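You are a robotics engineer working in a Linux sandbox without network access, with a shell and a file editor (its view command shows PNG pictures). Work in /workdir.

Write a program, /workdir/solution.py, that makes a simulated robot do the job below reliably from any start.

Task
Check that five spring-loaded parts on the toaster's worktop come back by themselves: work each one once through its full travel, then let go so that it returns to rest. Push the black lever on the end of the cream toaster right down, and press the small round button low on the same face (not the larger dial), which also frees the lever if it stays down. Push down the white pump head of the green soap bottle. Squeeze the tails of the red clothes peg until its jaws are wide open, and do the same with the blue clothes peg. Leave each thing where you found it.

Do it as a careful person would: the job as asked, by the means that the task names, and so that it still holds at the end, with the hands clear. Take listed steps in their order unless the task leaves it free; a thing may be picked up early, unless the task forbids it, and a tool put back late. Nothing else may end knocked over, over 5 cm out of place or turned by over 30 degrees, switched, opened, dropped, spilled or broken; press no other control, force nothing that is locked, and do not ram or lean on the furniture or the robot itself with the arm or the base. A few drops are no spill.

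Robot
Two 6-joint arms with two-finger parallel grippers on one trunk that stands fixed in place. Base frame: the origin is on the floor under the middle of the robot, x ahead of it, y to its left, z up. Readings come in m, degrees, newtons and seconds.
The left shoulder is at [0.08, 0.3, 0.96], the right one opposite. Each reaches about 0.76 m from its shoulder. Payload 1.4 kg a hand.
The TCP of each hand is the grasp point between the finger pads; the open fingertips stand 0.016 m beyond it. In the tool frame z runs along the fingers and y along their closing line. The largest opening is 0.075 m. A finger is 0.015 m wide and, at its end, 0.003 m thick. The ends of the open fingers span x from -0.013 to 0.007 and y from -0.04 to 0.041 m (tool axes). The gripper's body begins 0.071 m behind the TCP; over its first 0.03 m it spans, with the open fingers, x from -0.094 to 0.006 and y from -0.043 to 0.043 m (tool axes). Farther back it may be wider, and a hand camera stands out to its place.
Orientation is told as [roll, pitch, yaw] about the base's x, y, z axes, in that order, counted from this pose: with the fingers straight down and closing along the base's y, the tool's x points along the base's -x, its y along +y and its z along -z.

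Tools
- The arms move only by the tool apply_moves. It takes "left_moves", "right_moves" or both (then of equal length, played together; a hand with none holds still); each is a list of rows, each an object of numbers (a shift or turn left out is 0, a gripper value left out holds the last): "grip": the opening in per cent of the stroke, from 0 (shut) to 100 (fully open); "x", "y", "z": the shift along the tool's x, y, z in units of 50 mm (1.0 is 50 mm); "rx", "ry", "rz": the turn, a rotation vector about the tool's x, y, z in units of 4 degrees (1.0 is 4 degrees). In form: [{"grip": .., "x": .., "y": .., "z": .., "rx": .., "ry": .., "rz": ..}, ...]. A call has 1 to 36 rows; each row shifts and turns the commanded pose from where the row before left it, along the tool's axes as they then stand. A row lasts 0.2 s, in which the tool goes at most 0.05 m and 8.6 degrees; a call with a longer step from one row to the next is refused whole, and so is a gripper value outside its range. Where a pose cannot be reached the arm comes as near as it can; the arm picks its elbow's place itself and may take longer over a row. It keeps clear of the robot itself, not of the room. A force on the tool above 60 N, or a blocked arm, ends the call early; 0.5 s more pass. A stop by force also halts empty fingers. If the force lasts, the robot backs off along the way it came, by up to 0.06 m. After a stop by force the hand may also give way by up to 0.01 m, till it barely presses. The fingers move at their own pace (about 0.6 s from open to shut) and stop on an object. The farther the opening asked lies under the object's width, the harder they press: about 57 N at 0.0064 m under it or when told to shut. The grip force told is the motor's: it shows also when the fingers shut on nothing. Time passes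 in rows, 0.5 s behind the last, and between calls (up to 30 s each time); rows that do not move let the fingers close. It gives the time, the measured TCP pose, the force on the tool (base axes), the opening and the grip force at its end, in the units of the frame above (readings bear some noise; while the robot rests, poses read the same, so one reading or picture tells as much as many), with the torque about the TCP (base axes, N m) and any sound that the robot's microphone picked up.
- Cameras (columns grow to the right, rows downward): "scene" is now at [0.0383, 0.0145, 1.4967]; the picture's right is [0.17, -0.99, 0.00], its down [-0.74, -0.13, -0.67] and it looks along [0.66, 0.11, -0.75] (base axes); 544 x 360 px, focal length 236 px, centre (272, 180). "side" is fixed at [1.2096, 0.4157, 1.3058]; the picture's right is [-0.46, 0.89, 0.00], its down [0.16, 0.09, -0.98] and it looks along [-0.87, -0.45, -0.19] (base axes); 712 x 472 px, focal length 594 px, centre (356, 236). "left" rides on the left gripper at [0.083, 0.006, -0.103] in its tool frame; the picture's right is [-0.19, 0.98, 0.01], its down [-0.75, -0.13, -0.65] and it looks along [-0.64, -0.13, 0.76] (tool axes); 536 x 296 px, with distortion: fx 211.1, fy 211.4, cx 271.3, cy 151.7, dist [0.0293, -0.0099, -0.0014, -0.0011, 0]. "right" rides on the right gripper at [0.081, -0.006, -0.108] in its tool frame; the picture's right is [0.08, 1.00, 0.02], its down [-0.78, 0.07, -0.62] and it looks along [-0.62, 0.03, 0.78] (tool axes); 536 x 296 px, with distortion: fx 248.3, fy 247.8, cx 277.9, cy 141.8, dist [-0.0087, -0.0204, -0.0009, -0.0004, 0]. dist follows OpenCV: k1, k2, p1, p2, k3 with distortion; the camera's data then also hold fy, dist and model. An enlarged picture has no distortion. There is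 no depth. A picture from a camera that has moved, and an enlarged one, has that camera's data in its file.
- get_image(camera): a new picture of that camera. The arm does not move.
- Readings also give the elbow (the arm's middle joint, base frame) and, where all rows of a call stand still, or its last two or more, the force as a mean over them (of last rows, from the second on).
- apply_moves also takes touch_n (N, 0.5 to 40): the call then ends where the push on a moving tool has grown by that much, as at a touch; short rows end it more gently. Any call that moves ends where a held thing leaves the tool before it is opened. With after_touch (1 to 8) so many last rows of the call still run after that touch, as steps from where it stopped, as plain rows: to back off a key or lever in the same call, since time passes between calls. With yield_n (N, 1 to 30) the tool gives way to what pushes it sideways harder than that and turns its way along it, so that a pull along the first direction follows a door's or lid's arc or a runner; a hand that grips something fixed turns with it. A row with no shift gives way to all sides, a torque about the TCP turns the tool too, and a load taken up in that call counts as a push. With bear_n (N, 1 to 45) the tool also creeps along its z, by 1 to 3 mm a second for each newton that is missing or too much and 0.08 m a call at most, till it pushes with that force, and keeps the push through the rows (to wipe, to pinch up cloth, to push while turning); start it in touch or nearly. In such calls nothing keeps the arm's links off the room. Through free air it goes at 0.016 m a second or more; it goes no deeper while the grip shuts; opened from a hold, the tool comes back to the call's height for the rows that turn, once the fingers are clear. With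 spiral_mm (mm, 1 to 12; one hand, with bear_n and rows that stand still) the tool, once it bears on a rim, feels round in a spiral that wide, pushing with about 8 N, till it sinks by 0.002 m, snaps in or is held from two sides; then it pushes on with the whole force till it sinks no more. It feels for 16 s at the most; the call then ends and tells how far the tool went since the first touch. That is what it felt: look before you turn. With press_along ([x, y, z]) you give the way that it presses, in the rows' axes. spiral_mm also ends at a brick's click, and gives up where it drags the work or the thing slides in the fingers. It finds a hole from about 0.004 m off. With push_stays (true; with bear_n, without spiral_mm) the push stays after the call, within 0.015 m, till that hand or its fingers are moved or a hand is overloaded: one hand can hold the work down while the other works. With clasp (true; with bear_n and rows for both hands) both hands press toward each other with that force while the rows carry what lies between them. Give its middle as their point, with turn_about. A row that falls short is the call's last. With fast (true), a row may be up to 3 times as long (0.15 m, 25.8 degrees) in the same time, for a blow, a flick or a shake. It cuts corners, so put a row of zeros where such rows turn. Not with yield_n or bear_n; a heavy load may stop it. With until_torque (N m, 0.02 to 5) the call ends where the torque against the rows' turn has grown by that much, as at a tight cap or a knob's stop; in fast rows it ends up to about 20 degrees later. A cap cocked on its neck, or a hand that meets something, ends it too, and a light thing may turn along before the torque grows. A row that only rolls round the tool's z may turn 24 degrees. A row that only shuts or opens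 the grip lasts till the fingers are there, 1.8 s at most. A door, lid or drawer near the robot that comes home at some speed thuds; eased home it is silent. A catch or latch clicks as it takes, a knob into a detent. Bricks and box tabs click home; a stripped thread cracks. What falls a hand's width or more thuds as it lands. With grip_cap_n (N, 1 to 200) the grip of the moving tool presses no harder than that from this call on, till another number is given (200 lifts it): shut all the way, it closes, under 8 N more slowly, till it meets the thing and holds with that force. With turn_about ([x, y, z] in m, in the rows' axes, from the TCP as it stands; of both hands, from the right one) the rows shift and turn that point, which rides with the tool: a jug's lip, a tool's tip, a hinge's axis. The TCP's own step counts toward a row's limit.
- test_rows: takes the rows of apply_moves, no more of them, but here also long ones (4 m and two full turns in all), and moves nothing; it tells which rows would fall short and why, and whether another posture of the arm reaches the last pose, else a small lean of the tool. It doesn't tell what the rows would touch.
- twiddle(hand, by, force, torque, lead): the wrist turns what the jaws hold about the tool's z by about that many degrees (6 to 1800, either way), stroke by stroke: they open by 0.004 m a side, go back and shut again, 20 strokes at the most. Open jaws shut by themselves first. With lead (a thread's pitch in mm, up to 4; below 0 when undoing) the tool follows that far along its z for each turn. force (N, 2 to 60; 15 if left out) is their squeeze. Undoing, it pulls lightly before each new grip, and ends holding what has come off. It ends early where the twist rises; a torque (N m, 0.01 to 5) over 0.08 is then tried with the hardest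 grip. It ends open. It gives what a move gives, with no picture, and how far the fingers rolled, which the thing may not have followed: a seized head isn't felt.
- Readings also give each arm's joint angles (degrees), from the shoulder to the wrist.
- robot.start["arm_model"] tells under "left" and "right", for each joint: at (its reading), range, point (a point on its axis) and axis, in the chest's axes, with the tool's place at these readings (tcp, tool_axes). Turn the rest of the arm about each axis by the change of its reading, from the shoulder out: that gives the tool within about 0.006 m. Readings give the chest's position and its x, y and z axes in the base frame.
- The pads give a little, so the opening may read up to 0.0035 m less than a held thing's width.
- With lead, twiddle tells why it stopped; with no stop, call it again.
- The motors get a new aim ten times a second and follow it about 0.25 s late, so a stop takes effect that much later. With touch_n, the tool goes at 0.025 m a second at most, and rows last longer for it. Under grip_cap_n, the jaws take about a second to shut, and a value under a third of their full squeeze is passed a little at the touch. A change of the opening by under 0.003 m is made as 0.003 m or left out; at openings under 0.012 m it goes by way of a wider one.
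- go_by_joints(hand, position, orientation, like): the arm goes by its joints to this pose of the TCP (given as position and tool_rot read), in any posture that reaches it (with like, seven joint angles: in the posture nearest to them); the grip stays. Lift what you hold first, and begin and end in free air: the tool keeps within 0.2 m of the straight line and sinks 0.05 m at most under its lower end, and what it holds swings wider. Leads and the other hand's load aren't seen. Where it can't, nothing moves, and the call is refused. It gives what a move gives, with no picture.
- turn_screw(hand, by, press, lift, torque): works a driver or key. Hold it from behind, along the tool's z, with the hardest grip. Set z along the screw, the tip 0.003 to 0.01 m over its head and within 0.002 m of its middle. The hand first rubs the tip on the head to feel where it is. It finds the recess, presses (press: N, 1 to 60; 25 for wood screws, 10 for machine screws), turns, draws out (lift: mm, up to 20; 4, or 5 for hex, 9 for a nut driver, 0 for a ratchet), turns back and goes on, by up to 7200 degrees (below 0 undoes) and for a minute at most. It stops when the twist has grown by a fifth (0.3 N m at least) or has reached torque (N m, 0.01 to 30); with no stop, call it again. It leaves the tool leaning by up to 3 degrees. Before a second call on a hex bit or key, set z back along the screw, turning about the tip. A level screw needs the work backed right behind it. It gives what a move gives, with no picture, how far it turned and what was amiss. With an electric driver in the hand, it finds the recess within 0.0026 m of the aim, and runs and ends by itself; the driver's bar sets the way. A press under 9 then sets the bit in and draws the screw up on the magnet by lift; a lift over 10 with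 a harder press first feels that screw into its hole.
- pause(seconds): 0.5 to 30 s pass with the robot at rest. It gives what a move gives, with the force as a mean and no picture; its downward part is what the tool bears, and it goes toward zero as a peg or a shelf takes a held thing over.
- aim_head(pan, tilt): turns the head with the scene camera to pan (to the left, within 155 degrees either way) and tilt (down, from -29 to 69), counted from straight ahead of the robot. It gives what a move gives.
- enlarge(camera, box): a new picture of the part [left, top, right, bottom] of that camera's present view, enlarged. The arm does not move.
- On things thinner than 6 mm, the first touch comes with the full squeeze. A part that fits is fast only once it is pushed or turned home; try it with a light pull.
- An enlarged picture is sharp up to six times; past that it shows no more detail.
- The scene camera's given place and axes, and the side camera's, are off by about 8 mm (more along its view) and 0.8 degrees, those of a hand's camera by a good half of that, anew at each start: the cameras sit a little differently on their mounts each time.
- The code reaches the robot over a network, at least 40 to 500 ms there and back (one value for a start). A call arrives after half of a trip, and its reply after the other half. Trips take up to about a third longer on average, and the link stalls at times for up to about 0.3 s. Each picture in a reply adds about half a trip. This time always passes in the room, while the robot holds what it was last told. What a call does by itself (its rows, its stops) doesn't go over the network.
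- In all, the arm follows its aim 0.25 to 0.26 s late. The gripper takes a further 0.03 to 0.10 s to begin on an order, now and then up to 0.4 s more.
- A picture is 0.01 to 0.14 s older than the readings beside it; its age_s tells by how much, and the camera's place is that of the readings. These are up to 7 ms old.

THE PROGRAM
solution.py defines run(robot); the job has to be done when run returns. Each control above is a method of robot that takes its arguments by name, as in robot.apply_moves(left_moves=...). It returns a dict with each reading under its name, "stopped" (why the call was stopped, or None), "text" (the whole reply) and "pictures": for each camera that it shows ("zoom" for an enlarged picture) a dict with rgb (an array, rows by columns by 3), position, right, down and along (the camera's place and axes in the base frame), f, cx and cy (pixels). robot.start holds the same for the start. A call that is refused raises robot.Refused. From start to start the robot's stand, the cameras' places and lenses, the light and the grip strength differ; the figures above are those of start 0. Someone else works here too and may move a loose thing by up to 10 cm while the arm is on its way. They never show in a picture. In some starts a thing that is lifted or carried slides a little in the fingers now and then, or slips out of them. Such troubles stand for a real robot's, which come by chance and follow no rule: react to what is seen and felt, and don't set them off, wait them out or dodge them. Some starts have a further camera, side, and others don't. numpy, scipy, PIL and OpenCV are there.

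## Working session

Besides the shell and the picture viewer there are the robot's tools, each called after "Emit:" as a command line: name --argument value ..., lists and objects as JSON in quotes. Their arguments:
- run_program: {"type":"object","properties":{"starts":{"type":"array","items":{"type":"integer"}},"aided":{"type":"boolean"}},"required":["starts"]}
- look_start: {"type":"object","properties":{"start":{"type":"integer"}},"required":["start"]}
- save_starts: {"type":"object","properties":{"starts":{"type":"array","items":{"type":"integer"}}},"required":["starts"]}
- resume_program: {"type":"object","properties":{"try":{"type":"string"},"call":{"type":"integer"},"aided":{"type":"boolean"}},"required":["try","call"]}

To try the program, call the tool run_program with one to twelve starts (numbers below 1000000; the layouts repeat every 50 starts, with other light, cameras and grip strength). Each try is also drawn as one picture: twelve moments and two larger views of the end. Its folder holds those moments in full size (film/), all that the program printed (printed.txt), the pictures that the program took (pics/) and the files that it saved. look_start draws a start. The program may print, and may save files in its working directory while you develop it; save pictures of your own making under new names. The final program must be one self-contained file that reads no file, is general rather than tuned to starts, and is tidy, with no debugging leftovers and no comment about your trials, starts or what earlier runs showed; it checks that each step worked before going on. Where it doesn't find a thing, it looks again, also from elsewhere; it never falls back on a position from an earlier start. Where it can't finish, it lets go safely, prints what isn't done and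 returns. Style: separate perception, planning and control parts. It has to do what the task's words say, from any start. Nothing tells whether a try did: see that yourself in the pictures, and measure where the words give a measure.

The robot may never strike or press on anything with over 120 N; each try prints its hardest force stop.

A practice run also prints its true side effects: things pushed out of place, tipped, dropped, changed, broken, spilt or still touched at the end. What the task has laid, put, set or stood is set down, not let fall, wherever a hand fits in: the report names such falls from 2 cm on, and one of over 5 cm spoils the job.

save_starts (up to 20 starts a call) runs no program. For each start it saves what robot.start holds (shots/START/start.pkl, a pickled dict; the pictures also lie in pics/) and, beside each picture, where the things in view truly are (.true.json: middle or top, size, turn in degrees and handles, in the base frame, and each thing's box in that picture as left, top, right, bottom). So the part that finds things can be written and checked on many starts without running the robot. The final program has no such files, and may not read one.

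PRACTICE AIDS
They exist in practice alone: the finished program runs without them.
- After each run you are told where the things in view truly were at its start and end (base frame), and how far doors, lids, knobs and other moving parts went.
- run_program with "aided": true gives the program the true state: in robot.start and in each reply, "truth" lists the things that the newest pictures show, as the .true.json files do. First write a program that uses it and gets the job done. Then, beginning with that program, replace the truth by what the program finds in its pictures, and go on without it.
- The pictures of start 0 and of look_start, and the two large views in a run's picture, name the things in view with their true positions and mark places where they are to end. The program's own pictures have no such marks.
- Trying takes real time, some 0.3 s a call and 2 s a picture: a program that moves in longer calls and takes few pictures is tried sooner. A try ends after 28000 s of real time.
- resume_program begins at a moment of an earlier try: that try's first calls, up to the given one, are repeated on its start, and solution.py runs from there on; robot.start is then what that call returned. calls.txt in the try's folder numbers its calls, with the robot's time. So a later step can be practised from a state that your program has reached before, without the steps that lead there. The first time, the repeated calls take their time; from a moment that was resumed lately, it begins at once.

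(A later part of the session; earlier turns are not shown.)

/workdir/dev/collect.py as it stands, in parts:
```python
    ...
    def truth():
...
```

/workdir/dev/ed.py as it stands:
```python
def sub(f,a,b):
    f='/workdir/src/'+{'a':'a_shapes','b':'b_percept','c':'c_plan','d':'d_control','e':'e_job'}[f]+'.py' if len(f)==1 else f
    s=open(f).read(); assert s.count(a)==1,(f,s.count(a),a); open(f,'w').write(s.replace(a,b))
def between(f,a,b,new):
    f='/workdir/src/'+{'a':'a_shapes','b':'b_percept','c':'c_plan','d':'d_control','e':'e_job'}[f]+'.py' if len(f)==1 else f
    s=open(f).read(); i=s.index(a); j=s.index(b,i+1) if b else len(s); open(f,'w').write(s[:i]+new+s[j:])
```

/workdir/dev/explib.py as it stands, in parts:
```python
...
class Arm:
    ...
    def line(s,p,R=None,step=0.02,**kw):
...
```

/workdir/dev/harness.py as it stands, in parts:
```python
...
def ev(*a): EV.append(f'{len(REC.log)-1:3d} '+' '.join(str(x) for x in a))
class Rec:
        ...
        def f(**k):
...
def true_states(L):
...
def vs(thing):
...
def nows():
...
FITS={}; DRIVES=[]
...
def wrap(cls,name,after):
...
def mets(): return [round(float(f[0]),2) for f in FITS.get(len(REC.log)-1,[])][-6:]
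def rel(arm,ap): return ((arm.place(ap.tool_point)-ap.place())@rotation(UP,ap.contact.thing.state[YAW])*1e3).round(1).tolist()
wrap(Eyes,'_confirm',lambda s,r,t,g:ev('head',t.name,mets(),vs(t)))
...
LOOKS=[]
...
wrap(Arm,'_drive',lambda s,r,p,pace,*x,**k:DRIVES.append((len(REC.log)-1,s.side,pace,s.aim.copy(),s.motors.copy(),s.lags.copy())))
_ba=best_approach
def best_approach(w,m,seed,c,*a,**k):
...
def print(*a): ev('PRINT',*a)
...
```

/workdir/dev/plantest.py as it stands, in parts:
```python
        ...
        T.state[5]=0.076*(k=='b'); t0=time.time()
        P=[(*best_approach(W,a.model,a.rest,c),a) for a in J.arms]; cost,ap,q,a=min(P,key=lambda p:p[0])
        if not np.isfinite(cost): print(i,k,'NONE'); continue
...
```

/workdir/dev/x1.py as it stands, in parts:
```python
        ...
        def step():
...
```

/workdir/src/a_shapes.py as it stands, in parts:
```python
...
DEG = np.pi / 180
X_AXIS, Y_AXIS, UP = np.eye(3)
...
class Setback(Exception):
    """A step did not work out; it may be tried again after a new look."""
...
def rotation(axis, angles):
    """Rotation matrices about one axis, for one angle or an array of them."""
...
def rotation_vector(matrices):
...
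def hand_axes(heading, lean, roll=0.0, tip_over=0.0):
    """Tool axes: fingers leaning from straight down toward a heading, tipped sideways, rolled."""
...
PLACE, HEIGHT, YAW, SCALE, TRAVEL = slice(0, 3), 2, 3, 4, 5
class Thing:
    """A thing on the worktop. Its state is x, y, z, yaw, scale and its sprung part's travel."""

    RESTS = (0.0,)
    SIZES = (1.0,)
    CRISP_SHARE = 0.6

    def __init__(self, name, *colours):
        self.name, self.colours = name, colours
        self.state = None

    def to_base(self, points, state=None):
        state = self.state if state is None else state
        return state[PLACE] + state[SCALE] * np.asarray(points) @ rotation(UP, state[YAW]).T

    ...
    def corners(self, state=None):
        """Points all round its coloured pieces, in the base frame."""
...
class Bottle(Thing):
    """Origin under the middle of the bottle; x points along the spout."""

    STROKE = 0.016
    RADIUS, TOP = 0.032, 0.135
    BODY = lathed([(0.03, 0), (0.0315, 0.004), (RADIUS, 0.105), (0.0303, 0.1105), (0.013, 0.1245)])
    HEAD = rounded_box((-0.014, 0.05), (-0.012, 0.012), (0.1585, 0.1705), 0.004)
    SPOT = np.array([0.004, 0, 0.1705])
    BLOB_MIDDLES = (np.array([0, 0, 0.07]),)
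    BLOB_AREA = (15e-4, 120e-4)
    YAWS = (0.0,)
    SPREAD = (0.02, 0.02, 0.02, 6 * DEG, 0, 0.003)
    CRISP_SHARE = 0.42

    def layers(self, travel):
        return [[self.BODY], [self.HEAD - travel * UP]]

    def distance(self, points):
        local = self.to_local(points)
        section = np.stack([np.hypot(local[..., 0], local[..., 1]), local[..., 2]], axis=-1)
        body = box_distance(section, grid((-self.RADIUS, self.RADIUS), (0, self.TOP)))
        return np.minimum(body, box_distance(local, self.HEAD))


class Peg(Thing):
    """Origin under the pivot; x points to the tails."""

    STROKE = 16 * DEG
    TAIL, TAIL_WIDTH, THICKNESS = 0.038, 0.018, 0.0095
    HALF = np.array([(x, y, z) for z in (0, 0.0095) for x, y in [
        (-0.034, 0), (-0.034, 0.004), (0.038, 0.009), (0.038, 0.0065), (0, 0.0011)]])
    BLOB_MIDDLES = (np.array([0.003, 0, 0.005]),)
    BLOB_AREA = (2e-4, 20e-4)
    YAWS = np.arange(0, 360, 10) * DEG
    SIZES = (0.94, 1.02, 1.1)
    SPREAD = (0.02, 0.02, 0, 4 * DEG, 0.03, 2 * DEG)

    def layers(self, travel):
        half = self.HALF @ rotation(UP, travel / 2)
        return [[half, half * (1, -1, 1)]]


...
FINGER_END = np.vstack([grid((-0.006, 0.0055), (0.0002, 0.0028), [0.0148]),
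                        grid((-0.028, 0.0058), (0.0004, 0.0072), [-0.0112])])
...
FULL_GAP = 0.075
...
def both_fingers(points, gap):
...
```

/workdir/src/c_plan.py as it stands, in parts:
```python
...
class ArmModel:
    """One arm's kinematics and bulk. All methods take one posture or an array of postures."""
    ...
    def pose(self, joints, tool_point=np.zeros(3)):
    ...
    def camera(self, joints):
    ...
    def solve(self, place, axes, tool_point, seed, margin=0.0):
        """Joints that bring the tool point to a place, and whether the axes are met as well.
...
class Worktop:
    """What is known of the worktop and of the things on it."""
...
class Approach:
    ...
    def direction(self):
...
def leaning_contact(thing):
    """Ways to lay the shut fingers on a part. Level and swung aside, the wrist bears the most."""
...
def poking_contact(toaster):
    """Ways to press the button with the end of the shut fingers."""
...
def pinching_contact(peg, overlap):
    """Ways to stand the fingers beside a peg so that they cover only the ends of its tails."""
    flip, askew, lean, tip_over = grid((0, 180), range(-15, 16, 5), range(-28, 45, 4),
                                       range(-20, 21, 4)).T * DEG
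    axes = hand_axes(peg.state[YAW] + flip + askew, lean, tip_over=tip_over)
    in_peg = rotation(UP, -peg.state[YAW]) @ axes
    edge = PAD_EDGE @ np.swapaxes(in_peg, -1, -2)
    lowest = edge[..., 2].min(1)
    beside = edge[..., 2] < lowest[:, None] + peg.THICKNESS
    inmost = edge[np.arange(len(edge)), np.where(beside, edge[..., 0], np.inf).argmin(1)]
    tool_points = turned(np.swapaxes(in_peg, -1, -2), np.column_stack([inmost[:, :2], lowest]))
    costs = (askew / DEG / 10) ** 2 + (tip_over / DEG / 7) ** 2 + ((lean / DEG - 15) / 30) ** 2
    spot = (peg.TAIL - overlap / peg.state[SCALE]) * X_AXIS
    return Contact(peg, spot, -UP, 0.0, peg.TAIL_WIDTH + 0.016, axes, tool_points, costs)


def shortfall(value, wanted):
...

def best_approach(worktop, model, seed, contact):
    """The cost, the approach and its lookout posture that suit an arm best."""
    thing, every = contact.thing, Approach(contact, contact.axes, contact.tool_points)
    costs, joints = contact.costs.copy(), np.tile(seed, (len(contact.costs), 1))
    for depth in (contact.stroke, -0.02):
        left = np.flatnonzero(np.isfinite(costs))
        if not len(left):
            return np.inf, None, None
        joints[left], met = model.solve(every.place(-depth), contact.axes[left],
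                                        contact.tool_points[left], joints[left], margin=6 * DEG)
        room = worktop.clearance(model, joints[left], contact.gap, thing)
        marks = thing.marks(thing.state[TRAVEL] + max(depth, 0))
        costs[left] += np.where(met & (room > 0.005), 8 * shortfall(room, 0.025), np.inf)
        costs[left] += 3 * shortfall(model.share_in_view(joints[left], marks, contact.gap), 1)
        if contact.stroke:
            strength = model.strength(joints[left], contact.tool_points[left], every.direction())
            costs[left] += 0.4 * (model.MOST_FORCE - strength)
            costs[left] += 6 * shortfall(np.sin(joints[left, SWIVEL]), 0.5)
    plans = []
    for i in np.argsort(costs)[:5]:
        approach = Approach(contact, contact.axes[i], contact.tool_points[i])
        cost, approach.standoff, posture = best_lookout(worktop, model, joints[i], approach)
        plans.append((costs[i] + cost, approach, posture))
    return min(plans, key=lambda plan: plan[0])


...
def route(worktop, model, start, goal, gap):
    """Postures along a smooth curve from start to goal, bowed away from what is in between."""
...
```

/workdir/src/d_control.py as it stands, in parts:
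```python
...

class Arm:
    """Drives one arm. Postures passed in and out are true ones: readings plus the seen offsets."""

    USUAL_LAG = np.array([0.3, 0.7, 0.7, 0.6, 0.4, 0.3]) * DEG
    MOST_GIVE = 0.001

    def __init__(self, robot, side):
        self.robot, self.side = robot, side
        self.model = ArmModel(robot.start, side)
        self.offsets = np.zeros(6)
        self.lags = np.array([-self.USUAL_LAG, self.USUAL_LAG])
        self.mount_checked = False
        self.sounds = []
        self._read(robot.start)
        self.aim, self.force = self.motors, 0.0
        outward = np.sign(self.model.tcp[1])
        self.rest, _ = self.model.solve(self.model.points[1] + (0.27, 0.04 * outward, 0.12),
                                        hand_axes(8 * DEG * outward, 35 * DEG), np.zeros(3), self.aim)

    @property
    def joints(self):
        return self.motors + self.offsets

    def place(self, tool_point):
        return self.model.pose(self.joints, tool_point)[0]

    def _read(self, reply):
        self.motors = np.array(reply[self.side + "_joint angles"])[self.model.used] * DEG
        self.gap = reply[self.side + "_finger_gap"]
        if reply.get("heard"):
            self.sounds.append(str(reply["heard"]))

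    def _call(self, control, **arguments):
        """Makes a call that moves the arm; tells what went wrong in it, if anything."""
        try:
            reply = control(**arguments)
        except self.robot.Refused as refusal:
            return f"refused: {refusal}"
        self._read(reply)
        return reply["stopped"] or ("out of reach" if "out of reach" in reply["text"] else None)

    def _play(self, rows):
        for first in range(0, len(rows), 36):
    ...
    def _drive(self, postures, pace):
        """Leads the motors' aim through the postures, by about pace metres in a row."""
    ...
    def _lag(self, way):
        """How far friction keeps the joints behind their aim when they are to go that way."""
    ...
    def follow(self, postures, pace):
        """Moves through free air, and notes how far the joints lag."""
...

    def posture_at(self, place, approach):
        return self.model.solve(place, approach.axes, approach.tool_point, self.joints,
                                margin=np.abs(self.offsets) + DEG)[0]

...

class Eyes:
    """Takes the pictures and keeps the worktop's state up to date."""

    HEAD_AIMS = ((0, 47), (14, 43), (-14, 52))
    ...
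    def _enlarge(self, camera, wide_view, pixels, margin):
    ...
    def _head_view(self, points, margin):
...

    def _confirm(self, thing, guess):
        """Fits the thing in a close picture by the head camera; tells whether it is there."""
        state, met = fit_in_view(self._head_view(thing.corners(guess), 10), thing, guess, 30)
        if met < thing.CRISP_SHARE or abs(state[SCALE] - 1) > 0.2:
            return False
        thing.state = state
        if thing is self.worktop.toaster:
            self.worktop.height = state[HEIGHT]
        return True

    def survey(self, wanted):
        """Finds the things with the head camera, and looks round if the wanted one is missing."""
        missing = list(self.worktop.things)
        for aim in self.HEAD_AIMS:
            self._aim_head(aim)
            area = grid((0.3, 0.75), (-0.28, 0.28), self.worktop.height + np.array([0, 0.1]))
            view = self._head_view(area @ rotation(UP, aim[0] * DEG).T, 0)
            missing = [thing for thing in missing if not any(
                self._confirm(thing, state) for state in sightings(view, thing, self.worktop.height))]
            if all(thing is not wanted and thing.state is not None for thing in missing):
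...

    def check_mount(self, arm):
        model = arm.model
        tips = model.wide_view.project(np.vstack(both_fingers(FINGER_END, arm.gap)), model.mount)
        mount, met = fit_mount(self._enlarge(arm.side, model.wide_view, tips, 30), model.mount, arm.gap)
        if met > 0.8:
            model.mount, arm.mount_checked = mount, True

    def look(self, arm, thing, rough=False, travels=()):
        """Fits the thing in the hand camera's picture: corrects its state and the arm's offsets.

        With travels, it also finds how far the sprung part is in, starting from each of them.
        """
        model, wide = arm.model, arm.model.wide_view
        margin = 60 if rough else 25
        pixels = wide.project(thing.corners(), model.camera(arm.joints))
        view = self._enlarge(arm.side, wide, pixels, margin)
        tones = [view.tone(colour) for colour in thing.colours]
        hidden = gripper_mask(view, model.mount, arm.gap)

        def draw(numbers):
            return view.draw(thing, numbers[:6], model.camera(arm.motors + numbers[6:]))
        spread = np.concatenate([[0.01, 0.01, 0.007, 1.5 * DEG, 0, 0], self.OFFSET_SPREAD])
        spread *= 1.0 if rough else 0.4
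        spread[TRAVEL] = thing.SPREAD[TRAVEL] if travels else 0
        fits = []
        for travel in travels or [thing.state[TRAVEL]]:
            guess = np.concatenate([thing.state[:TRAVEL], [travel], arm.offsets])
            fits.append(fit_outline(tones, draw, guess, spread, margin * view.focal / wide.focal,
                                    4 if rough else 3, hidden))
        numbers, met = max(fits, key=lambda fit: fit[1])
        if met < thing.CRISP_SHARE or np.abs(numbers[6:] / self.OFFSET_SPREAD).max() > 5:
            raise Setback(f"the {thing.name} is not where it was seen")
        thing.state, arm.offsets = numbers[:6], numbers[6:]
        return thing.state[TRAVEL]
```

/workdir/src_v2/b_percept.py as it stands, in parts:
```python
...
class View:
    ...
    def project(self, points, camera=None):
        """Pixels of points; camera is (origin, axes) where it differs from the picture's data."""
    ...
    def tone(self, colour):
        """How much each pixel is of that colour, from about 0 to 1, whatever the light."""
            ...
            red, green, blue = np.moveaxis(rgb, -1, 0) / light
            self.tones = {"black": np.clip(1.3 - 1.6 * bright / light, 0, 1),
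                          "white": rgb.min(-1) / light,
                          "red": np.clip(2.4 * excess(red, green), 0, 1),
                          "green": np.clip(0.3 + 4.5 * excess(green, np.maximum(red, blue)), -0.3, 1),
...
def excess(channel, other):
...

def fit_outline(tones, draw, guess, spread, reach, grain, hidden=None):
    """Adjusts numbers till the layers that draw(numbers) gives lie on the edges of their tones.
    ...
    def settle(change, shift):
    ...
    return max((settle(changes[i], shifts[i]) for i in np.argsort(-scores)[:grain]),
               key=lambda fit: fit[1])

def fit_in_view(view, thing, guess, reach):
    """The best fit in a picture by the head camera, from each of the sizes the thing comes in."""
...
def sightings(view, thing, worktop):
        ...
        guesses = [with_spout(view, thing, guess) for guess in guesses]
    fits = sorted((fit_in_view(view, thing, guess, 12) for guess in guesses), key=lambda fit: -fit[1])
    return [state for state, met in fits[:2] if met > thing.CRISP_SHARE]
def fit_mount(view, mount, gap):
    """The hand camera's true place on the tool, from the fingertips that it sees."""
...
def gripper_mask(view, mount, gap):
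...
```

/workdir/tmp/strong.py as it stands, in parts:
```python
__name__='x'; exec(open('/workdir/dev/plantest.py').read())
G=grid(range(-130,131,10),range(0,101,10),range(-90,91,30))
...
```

View /workdir/tmp/a.png

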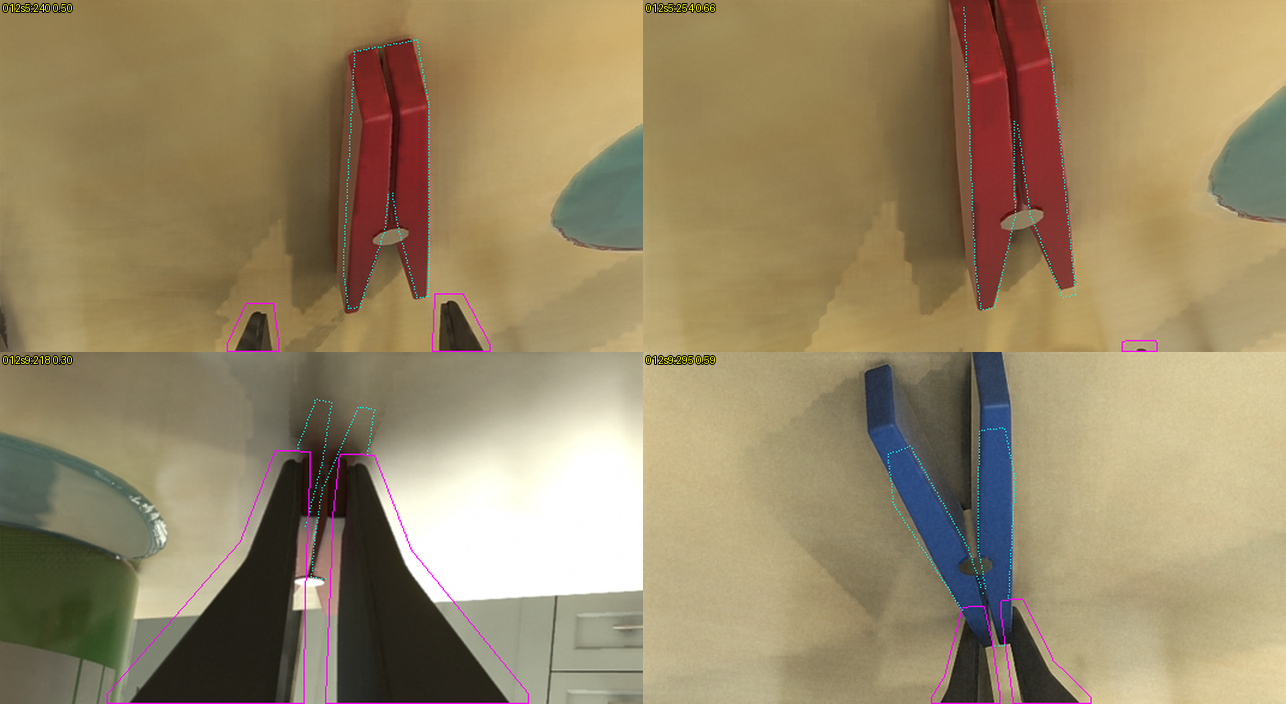

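```bash
cd /workdir && sed -n '314,318p' runs/012_start5/calls.txt | cut -c1-200; cat > solution.py <<'E'
def run(robot):
    def show(t,r): print(t,r['right_finger_gap'],r['right_finger_force'],[x['now'] for x in r.get('truth',[]) if 'ninth' in x['name']],r.get('heard'),r['time_s'])
    show('start',robot.start)
    show('empty',robot.apply_moves(right_moves=[{}]*5))
    show('shut',robot.apply_moves(right_moves=[{'grip':0}]*3))
    show('shut',robot.apply_moves(right_moves=[{'grip':0}]*3))
    show('open',robot.apply_moves(right_moves=[{'grip':40}]))
    show('shut1',robot.apply_moves(right_moves=[{'grip':0}]))
    show('empty',robot.apply_moves(right_moves=[{}]*5))
    show('open',robot.apply_moves(right_moves=[{'grip':40}]))
    show('cap',robot.apply_moves(right_moves=[{'grip':0}],grip_cap_n=100))
    show('empty',robot.apply_moves(right_moves=[{}]*5))
E
```

```text
314 485.4 s enlarge
315 492.8 s apply_moves
316 493.0 s enlarge
317 495.9 s apply_moves
318 497.4 s apply_moves
```

Emit:
resume_program --try "012_start5" --call 315 --aided true

```text
start 5: the program ran to its end; ended at 505 s after 9 calls; force stops 0; side effects: spilled 10 ml or g; clothes peg is still touched; clothes peg jaw is still touched; picture: runs/014_start5/film.png
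truly, at the start (base frame, m): toaster lever middle [0.703, -0.239, 1.045], slid to -0.0 (shut 0.0, open 0.076); toaster cancel button middle [0.661, -0.138, 0.956], slid to -0.0 (shut 0.0, open 0.002); washing-up liquid pump head middle [0.671, 0.048, 1.082], slid to -0.0 (shut 0.0, open 0.016); seventh clothes peg jaw middle [0.573, 0.001, 0.923], turned to -0.0 degrees (shut 0.0, open 16.0); ninth clothes peg jaw middle [0.513, -0.049, 0.923], turned to -0.0 degrees (shut 0.0, open 16.0); toaster browning dial middle [0.612, -0.172, 0.956], turned to 100.0 degrees (shut 0.0, open 250.0); clothes peg middle [0.521, -0.048, 0.923], turned 13.0 degrees; toaster middle [0.723, -0.264, 1.013], turned -141.0 degrees; clothes peg middle [0.581, 0.005, 0.923], turned 37.0 degrees; washing-up liquid pump middle [0.684, 0.06, 0.986], turned -48.0 degrees
truly, at the end (base frame, m): toaster lever middle [0.704, -0.239, 1.045], slid to -0.0 (shut 0.0, open 0.076); toaster cancel button middle [0.661, -0.138, 0.956], slid to -0.0 (shut 0.0, open 0.002); washing-up liquid pump head middle [0.671, 0.049, 1.082], slid to -0.0 (shut 0.0, open 0.016); seventh clothes peg jaw middle [0.573, 0.001, 0.923], turned to -0.0 degrees (shut 0.0, open 16.0); ninth clothes peg jaw middle [0.516, -0.044, 0.924], turned to 16.0 degrees (shut 0.0, open 16.0); clothes peg middle [0.524, -0.044, 0.924], turned -3.0 degrees; clothes peg middle [0.581, 0.005, 0.923], turned 37.0 degrees; toaster browning dial middle [0.612, -0.172, 0.956], turned to 100.0 degrees (shut 0.0, open 250.0); washing-up liquid pump middle [0.685, 0.061, 0.986], turned -49.0 degrees; toaster middle [0.723, -0.264, 1.013], turned -141.0 degrees; baking cupboard right door middle [0.504, 0.046, 0.517], turned to 0.0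 degrees (shut 0.0, open 100.0); kettle switch middle [0.951, 0.032, 0.956], turned to 0.0 degrees (shut 0.0, open 14.0)
truly, parts that move: toaster lever slides from 0 (shut) to 76 (open) mm: -0 at the start, -0 to 75.9 on the way, -0 at the end; toaster cancel button slides from 0 (shut) to 2 (open) mm: -0 at the start, -0 to 1.4 on the way, -0 at the end; washing-up liquid pump head slides from 0 (shut) to 16 (open) mm: -0 at the start, -0 to 16 on the way, -0 at the end; seventh clothes peg jaw turns from 0 (shut) to 16 (open) degrees: -0 at the start, -0 to -0 on the way, -0 at the end; ninth clothes peg jaw turns from 0 (shut) to 16 (open) degrees: -0 at the start, -0 to 16 on the way, 16 at the end; toaster browning dial turns from 0 (shut) to 250 (open) degrees: 100 at the start, 100 to 100 on the way, 100 at the end; hood isolator switch turns from 0 (shut) to 50 (open) degrees: 0 at the start, 0 to 0 on the way, 0 at the end; fridge isolator switch turns from 0 (shut) to 50 (open) degrees: 0 at the start, 0 to 0 on the way, 0 at the end
start 0.0089 26.4 [13.3] None 492.8
empty 0.0089 26.0 [13.3] None 494.5
shut 0.0089 25.6 [13.3] None 495.8
shut 0.0089 26.2 [13.3] None 497.0
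open 0.0298 0.4 [-0.0] None 498.1
shut1 0.0074 59.3 [16.0] thud 499.6
empty 0.0074 59.4 [16.0] None 501.3
open 0.0295 0.1 [-0.0] None 502.4
cap 0.007 59.3 [16.0] thud 503.4
empty 0.007 59.3 [16.0] None 505.1
```

```bash
cd /workdir && cat > src/e_job.py <<'E'
# ------------------------------------------------------------------------------- the job

class Job:
    ATTEMPTS = 5
    MOST_BUTTON_FORCE = 16

    def __init__(self, robot):
        self.worktop = Worktop()
        self.eyes = Eyes(robot, self.worktop)
        self.arms = [Arm(robot, "left"), Arm(robot, "right")]
        self.tried_axes = []

    def carry_out(self):
        """Does the steps in their order; gives the names of those that were not done."""
        toaster, bottle, red_peg, blue_peg = self.worktop.things
        steps = [("toaster lever", self.push_down, toaster, False),
                 ("toaster button", self.press_button, toaster, True),
                 ("soap pump", self.push_down, bottle, True),
                 ("red peg", self.squeeze, red_peg, True),
                 ("blue peg", self.squeeze, blue_peg, True)]
        return [step[0] for step in steps if not self.attempt(*step)]

    def attempt(self, name, work, thing, springs_back):
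        """Works a part once and sees that it is back; tries anew where it could not be worked."""
        self.tried_axes = []
        for _ in range(self.ATTEMPTS):
            try:
                self.clear_hands()
                self.eyes.survey(thing)
                worked = work(thing)
                break
            except Setback as setback:
                print(f"{name}: {setback}")
        else:
            worked = False
        for _ in range(self.ATTEMPTS):
            try:
                self.clear_hands()
                return worked and (not springs_back or self.eyes.is_at_rest(thing))
            except Setback as setback:
                print(f"after the {name}: {setback}")
        return False

    def clear_hands(self):
        """Lets go of everything gently and brings the arms to rest, out of the head's view."""
        for arm in sorted(self.arms, key=lambda arm: arm.force):
            arm.let_go()
            if not arm.resting:
                arm.travel(self.worktop, arm.rest + arm.offsets)
                arm.settle(arm.rest)
                arm.resting = True
                self.eyes.check_mount(arm)

    def close_in(self, contact, short_by):
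        """Brings the better arm's fingers to just short of the contact, guided by its camera."""
        plans = [(*best_approach(self.worktop, arm.model, arm.rest, contact, self.tried_axes), arm)
                 for arm in self.arms if arm.resting]
        cost, approach, lookout, arm = min(plans, key=lambda plan: plan[0])
        if not np.isfinite(cost):
            raise Setback(f"no hand gets at the {contact.thing.name}")
        self.tried_axes.append(approach.axes)
        arm.grip(contact.gap)
        arm.offsets = arm.offsets / 2
        arm.travel(self.worktop, lookout)
        arm.approach = approach
        self.eyes.look(arm, contact.thing, rough=True)
        arm.go(approach.place(short_by + 0.016))
        self.eyes.look(arm, contact.thing)
        for _ in range(4):
            arm.go(approach.place(short_by))
            self.eyes.look(arm, contact.thing)
            if arm.miss() < 0.0025:
                break
        if arm.miss() > 0.005:
            raise Setback(f"the fingers do not line up with the {contact.thing.name}")
        return arm

    def push_down(self, thing):
        arm = self.close_in(leaning_contact(thing), 0.008)
        arm.bear(0)
        seen = 0.0
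        try:
            while arm.lean_harder():
                if arm.depth() > min(thing.STROKE - 0.008, seen + 0.02):
                    self.eyes.look(arm, thing, travel=min(arm.depth(), thing.STROKE))
                    before, seen = seen, arm.depth()
                    if seen > thing.STROKE - 0.0025 and seen - before < 0.0006:
                        return True
            raise Setback(f"the {thing.name} is too stiff")
        except Setback as setback:
            if seen < thing.REPEATABLE_TRAVEL:
                raise
            print(setback)
            return False

    def press_button(self, toaster):
        """The button clicks half way in, so about twice the force of the click takes it home."""
        arm = self.close_in(poking_contact(toaster), 0.006)
        arm.sounds.clear()
        arm.bear(0.001)
        click_force = np.inf
        for force in range(1, self.MOST_BUTTON_FORCE + 1):
            arm.bear(min(arm.depth() + 0.002, 0.006), force)
            if any("click" in sound for sound in arm.sounds):
                click_force = min(click_force, force)
            if force >= 1.8 * click_force + 2 or arm.depth() > 0.005 + force * arm.MOST_GIVE / 2:
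                break
        if np.isinf(click_force):
            raise Setback("the button did not click")
        return True

    def squeeze(self, peg):
        arm = self.close_in(pinching_contact(peg, 0.009), 0.014)
        arm.touch()
        arm.grip(0)
        gap = arm.gap / peg.state[SCALE]
        if not peg.SQUEEZED_WIDTH[0] < gap < peg.SQUEEZED_WIDTH[1]:
            raise Setback(f"the fingers shut to {1000 * arm.gap:.1f} mm, not on the tails' ends")
        return True


def run(robot):
    not_done = Job(robot).carry_out()
    print("Not done: " + ", ".join(not_done) if not_done else "All five parts came back.")
E
python3 - <<'E'
exec(open('/workdir/dev/ed.py').read())
between('d',"class Arm:","    def _read",'''class Arm:
    """Drives one arm. Postures passed in and out are true ones: readings plus the seen offsets."""

    USUAL_LAG = np.array([0.3, 0.7, 0.7, 0.6, 0.4, 0.3]) * DEG
    MOST_GIVE = 0.001

    def __init__(self, robot, side):
        self.robot, self.side = robot, side
        self.model = ArmModel(robot.start, side)
        self.offsets = np.zeros(6)
        self.lags = np.array([-self.USUAL_LAG, self.USUAL_LAG])
        self.sounds, self.approach, self.unloaded = [], None, None
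        self.raised = self.resting = self.mount_checked = False
        self._read(robot.start)
        self.aim, self.force = self.motors, 0.0
        outward = np.sign(self.model.tcp[1])
        self.rest, _ = self.model.solve(self.model.points[1] + (0.27, 0.04 * outward, 0.12),
                                        hand_axes(8 * DEG * outward, 35 * DEG), np.zeros(3), self.aim)

    @property
    def joints(self):
        return self.motors + self.offsets

    def tip(self):
        return self.model.pose(self.joints, self.approach.tool_point)[0]

    def depth(self):
        """How far the tool point is past the approach's place."""
        return (self.tip() - self.approach.place()) @ self.approach.direction()

    def miss(self):
        """How far the tool point is beside the approach's line."""
        return np.linalg.norm(self.tip() - self.approach.place(-self.depth()))

''')
between('d',"    def posture_at","class Eyes",'''    def travel(self, worktop, goal):
        """A long free move. The first one, made before anything is seen, rises straight up."""
        self.resting = False
        if self.raised:
            path = route(worktop, self.model, self.joints, goal, self.gap)
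        else:
            place, axes = self.model.pose(self.joints)
            above, _ = self.model.solve(place + 0.09 * UP, axes, np.zeros(3), self.joints)
            path, self.raised = np.array([self.joints, above, goal]), True
        self.follow(path, 0.027)

    def _posture_at(self, place):
        return self.model.solve(place, self.approach.axes, self.approach.tool_point, self.joints,
                                margin=np.abs(self.offsets) + DEG)[0]

    def go(self, place, pace=0.006):
        """A short free move of the approach's tool point."""
        self.follow(np.linspace(self.joints, self._posture_at(place), 4), pace)

    def bear(self, depth, force=0.0):
        """Aims so that, held at that depth, the tool point pushes along the approach with a force."""
        approach = self.approach
        self.unloaded = self.unloaded or (self.offsets, approach.contact.thing.state)
        posture = self._posture_at(approach.place(-depth))
        lead = self.model.lead(posture, approach.tool_point, force * approach.direction())
        self.force = force
        self._drive(posture + self._lag(posture - self.joints) + lead, 0.005)

    def grip(self, gap, rows=1):
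        gaps = np.linspace(self.gap, gap, rows + 1)[1:]
        self._play([{"grip": float(np.clip(100 * g / FULL_GAP, 0, 100))} for g in gaps] + [{}, {}])

    def touch(self):
        """Goes on along the approach till the tool stays behind its aim."""
        wanted = self.depth()
        while self.depth() < 0.015:
            before = self.depth()
            wanted += 0.004
            self.bear(wanted)
            if wanted - self.depth() > 0.005 and self.depth() - before < 0.0015:
                return
        raise Setback(f"the fingers met nothing beside the {self.approach.contact.thing.name}")

    def lean_harder(self):
        """Adds to the push, if the arm can, and follows the part for as long as it gives way."""
        approach = self.approach
        strength = self.model.strength(self.motors, approach.tool_point, approach.direction())
        if strength < self.force + 1:
            return False
        force = min(self.force + max(2.0, 0.1 * self.force), strength)
        for _ in range(8):
            before = self.depth()
            self.bear(before, force)
            if self.depth() > approach.contact.stroke + 0.012 + force * self.MOST_GIVE:
                self.bear(self.depth())
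                self.go(self.tip() - 0.03 * approach.axes[:, 2])
                raise Setback(f"the fingers slipped off the {approach.contact.thing.name}")
            if self.depth() - before < 0.006:
                break
        return True

    def let_go(self):
        """Lets a sprung part push the fingers back, no faster than they yield, and draws off."""
        if self.approach is None:
            return
        approach = self.approach
        if self.gap < approach.contact.gap - 0.005:
            self.grip(approach.contact.gap, rows=6)
        while self.force > 0:
            self.bear(self.depth(), max(0.85 * self.force - 1.5, 0))
        if self.unloaded:
            (self.offsets, approach.contact.thing.state), self.unloaded = self.unloaded, None
        if self.depth() > -0.018:
            self.go(self.tip() - (self.depth() + 0.022) * approach.direction())
        self.go(approach.lookout(), 0.012)
        self.approach = None


''')
between('d',"    def _confirm","    def survey",'''    def _confirm(self, thing, guess):
        """Fits the thing in a close picture by the head camera; tells whether it is there."""
        state, met = fit_in_view(self._head_view(thing.corners(guess), 10), thing, guess, 30)
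        if met < thing.CRISP_SHARE or abs(state[SCALE] - 1) > 0.2:
            return False
        thing.state = state
        if thing is self.worktop.toaster:
            self.worktop.height = state[HEIGHT]
        return True

    def is_at_rest(self, thing):
        """Whether the thing's sprung part fits the head camera's picture better at rest than in."""
        self.survey(thing, [thing])
        view = self._head_view(thing.corners(), 10)
        guesses = [np.append(thing.state[:TRAVEL], travel) for travel in (0, thing.STROKE)]
        state, _ = max((fit_in_view(view, thing, guess, 10) for guess in guesses), key=share_met)
        return state[TRAVEL] < thing.STROKE / 3

''')
between('d',"    def survey","        for aim in",'''    def survey(self, wanted, things=None):
        """Finds the things with the head camera, and looks round if the wanted one is missing."""
        missing = things or self.worktop.things
''')
between('d',"    def check_mount",None,'''    def check_mount(self, arm):
        """Finds how the hand camera sits on its bracket, unless that is known already."""
        if arm.mount_checked or arm.gap < 0.02:
            return
        model = arm.model
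        tips = model.wide_view.project(np.vstack(both_fingers(FINGER_END, arm.gap)), model.mount)
        mount, met = fit_mount(self._enlarge(arm.side, model.wide_view, tips, 30), model.mount, arm.gap)
        if met > 0.8:
            model.mount, arm.mount_checked = mount, True

    def look(self, arm, thing, rough=False, travel=None):
        """Fits the thing in the hand camera's picture: corrects its state and the arm's offsets.

        travel tells about how far the sprung part is in by now, if it has moved.
        """
        model, wide = arm.model, arm.model.wide_view
        margin = 70 if rough else 30
        guess = np.concatenate([thing.state, arm.offsets])
        spread = np.concatenate([[0.01, 0.01, 0.007, 1.5 * DEG, 0, 0], self.OFFSET_SPREAD])
        spread *= 1.0 if rough else 0.4
        if travel is not None:
            guess[TRAVEL], spread[TRAVEL] = travel, thing.SPREAD[TRAVEL]
        pixels = wide.project(thing.corners(guess), model.camera(arm.joints))
        view = self._enlarge(arm.side, wide, pixels, margin)

        def draw(numbers):
            return view.draw(thing, numbers[:6], model.camera(arm.motors + numbers[6:]))
        numbers, met = fit_outline([view.tone(colour) for colour in thing.colours], draw, guess,
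                                   spread, margin * view.focal / wide.focal, 4 if rough else 3,
                                   gripper_mask(view, model.mount, arm.gap))
        if met > thing.CRISP_SHARE and np.abs(numbers[6:] / self.OFFSET_SPREAD).max() < 5:
            thing.state, arm.offsets = numbers[:6], numbers[6:]
        elif not rough:
            self.look(arm, thing, True, travel)
        else:
            raise Setback(f"the {thing.name} is not where it was seen")

''')
sub('b','''def fit_outline(''','''def share_met(fit):
    return fit[1]


def fit_outline(''')
s=open('/workdir/src/b_percept.py').read()
s=s.replace("key=lambda fit: fit[1]","key=share_met").replace("for guess in guesses), key=lambda fit: -fit[1])","for guess in guesses), key=share_met)[::-1]")
open('/workdir/src/b_percept.py','w').write(s)
sub('b','''"red": np.clip(2.4 * excess(red, green), 0, 1),''','''"red": np.clip(0.2 + 4 * (redness - np.median(redness)), -0.2, 1),''')
sub('b','''            self.tones = {"black"''','''            redness = excess(red, green)
            self.tones = {"black"''')
sub('a','''    SIZES = (1.0,)
''','''    SIZES = (1.0,)
    REPEATABLE_TRAVEL = np.inf
''')
sub('a','''    RADIUS, TOP =''','''    REPEATABLE_TRAVEL = 0.008   # more than a stroke and a half would leave a puddle
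    RADIUS, TOP =''')
sub('a','''    HALF = ''','''    SQUEEZED_WIDTH = (0.004, 0.0092)
    HALF = ''')
sub('a','''    SIZES = (0.94, 1.02, 1.1)
''','''    SIZES = (0.94, 1.02, 1.1)
    CRISP_SHARE = 0.55
''')
sub('c',"def best_approach(worktop, model, seed, contact):","def best_approach(worktop, model, seed, contact, tried_axes):")
sub('c','''    for depth in (contact.stroke, -0.02):''','''    for axes in tried_axes:
        costs += 2 * shortfall(np.linalg.norm(rotation_vector(contact.axes @ axes.T), axis=1), 1)
    for depth in (contact.stroke, -0.02):''')
sub('c',"((lean / DEG - 15) / 30) ** 2","((lean / DEG - 5) / 28) ** 2")
sub('c',"peg.TAIL_WIDTH + 0.016","peg.TAIL_WIDTH + 0.018")
H='/workdir/dev/harness.py'
between(H,"def rel(","_ba=best",'''def rel(arm): return arm.approach and ((arm.tip()-arm.approach.place())@rotation(UP,arm.approach.contact.thing.state[YAW])*1e3).round(1).tolist()
wrap(Eyes,'_confirm',lambda s,r,t,g:ev('head',t.name,mets(),vs(t)))
wrap(Eyes,'is_at_rest',lambda s,r,t:ev('rest',t.name,r,mets()))
wrap(Eyes,'check_mount',lambda s,r,a:ev('mount',a.side,mets(),a.model.mount[0]))
_lk=Eyes.look; LOOKS=[]
def look(s,a,t,rough=False,travel=None):
    i=len(REC.log); LOOKS.append((i,a.side,t.name,a.motors.copy(),a.offsets.copy(),a.gap,a.model.mount,t.state.copy(),true_states(list(REC.truth.values())).get(t.name),dict(rough=rough,travel=travel),a.approach.tool_point,a.approach.contact.spot))
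    try: _lk(s,a,t,rough,travel)
    finally: ev('look',t.name,[round(float(f[0]),2) for f in FITS.get(i,[])],vs(t),'off',(a.offsets/DEG).round(1).tolist(),'rel',rel(a),'trav',round(t.state[5],4))
Eyes.look=look
wrap(Arm,'go',lambda s,r,p,*x,**k:ev('go',s.side,'miss',((s.tip()-p)*1e3).round(1).tolist(),'rel',rel(s)))
wrap(Arm,'bear',lambda s,r,p,f=0,*x,**k:ev('bear',round(float(f),1),'rel',rel(s),'F',REC.last[s.side+'_ft_force'],nows()))
wrap(Arm,'grip',lambda s,r,*x,**k:ev('grip',s.side,s.gap,REC.last[s.side+'_finger_force'],'rel',rel(s),nows()))
wrap(Arm,'_drive',lambda s,r,p,pace,*x,**k:DRIVES.append((len(REC.log)-1,s.side,pace,s.aim.copy(),s.motors.copy(),s.lags.copy())))
for _n in('push_down','press_button','squeeze'): wrap(Job,_n,lambda s,r,t,_n=_n:ev('DID',_n,t.name,r,[(a.side[0],round(float(a.force),1),a.gap,rel(a)) for a in s.arms if a.approach],nows()))
''')
sub('/workdir/dev/plantest.py',"a.rest,c),a)","a.rest,c,[]),a)")
E
cat > dev/sum.sh <<'E'
#!/bin/sh
for d in /workdir/runs/$1_*; do echo "== $(basename $d)"; grep -E "DID|PRINT|STOP None|rest .* False|END|Error|line [0-9]" $d/events.txt | sed -e "s/, / /g; s/-0\.0\b/0/g; s/ 0\.0\b/ 0/g; s/\[0\.0\b/[0/g; s/soap bottle/bottle/; s/DID //; s/'//g" | cut -c1-130; done
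E
sh dev/build.sh; python3 dev/surveytest.py 2>&1 | tail -12
```

```text
t0 0.98 -17 -3 10 -2 0.0 -0.4 | 0.86 -8 -4 10 -1 0.0 0.1 | 1.00 -15 -1 10 -1 0.5 4.7 | 0.99 -16 -1 10 -1 -1.6 4.5 1.9s
11 0.95 4 3 -17 0 0.0 -0.2 | 0.77 6 3 -26 1 0.0 -1.4 | 0.78 5 1 -17 -0 10.6 -0.9 | 1.00 2 1 -17 0 -2.5 6.3 1.5s
12 0.97 -7 2 -3 -0 0.0 -1.0 | 0.78 -4 3 -5 0 0.0 -0.7 | 1.00 -6 3 -3 -0 1.1 8.2 | 0.99 -7 2 -3 0 1.0 7.4 2.0s
t2 0.96 13 -5 -14 -1 0.0 -0.8 | 0.91 19 -4 -14 0 0.0 0.2 | 1.00 17 -2 -15 -1 0.4 7.0 | 0.99 15 -2 -15 -0 -1.0 8.3 1.9s
t3 0.97 1 -2 -14 0 0.0 -1.0 | 0.90 5 -1 -16 -1 0.0 -0.9 | 0.99 3 -0 -14 -0 0.7 6.2 | 0.89 3 -0 -14 -0 -1.6 10.6 1.9s
t5 0.98 -9 -2 -5 0 0.0 -1.0 | 0.84 -6 -1 -10 1 0.0 -1.3 | 1.00 -11 -3 -5 1 0.8 5.8 | 1.00 -10 -4 -5 1 -0.6 6.1 2.3s
t6 0.98 2 -0 -0 -0 0.0 -1.1 | 0.97 8 1 1 0 0.0 -0.2 | 0.82 6 3 -0 -1 1.0 7.0 | 1.00 3 3 -0 -1 -0.7 5.8 1.9s
t7 0.98 4 -10 4 -1 0.0 0.3 | 0.86 9 -10 0 -0 0.0 0.5 | 1.00 4 -10 4 -0 0.4 7.9 | 0.98 2 -11 4 -0 -0.4 5.1 1.9s
t8 0.98 3 7 8 -0 0.0 -0.9 | 0.85 5 10 7 0 0.0 -1.1 | 1.00 3 9 8 -1 1.6 1.0 | 1.00 2 7 8 -0 -2.1 0.0 2.1s
t9 0.97 -18 -2 1 0 0.0 -1.1 | 0.66 -15 -0 -3 1 0.0 -1.2 | 1.00 -18 -1 1 -0 0.1 7.4 | 0.94 -17 -4 1 1 -1.9 11.6 2.2s
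```

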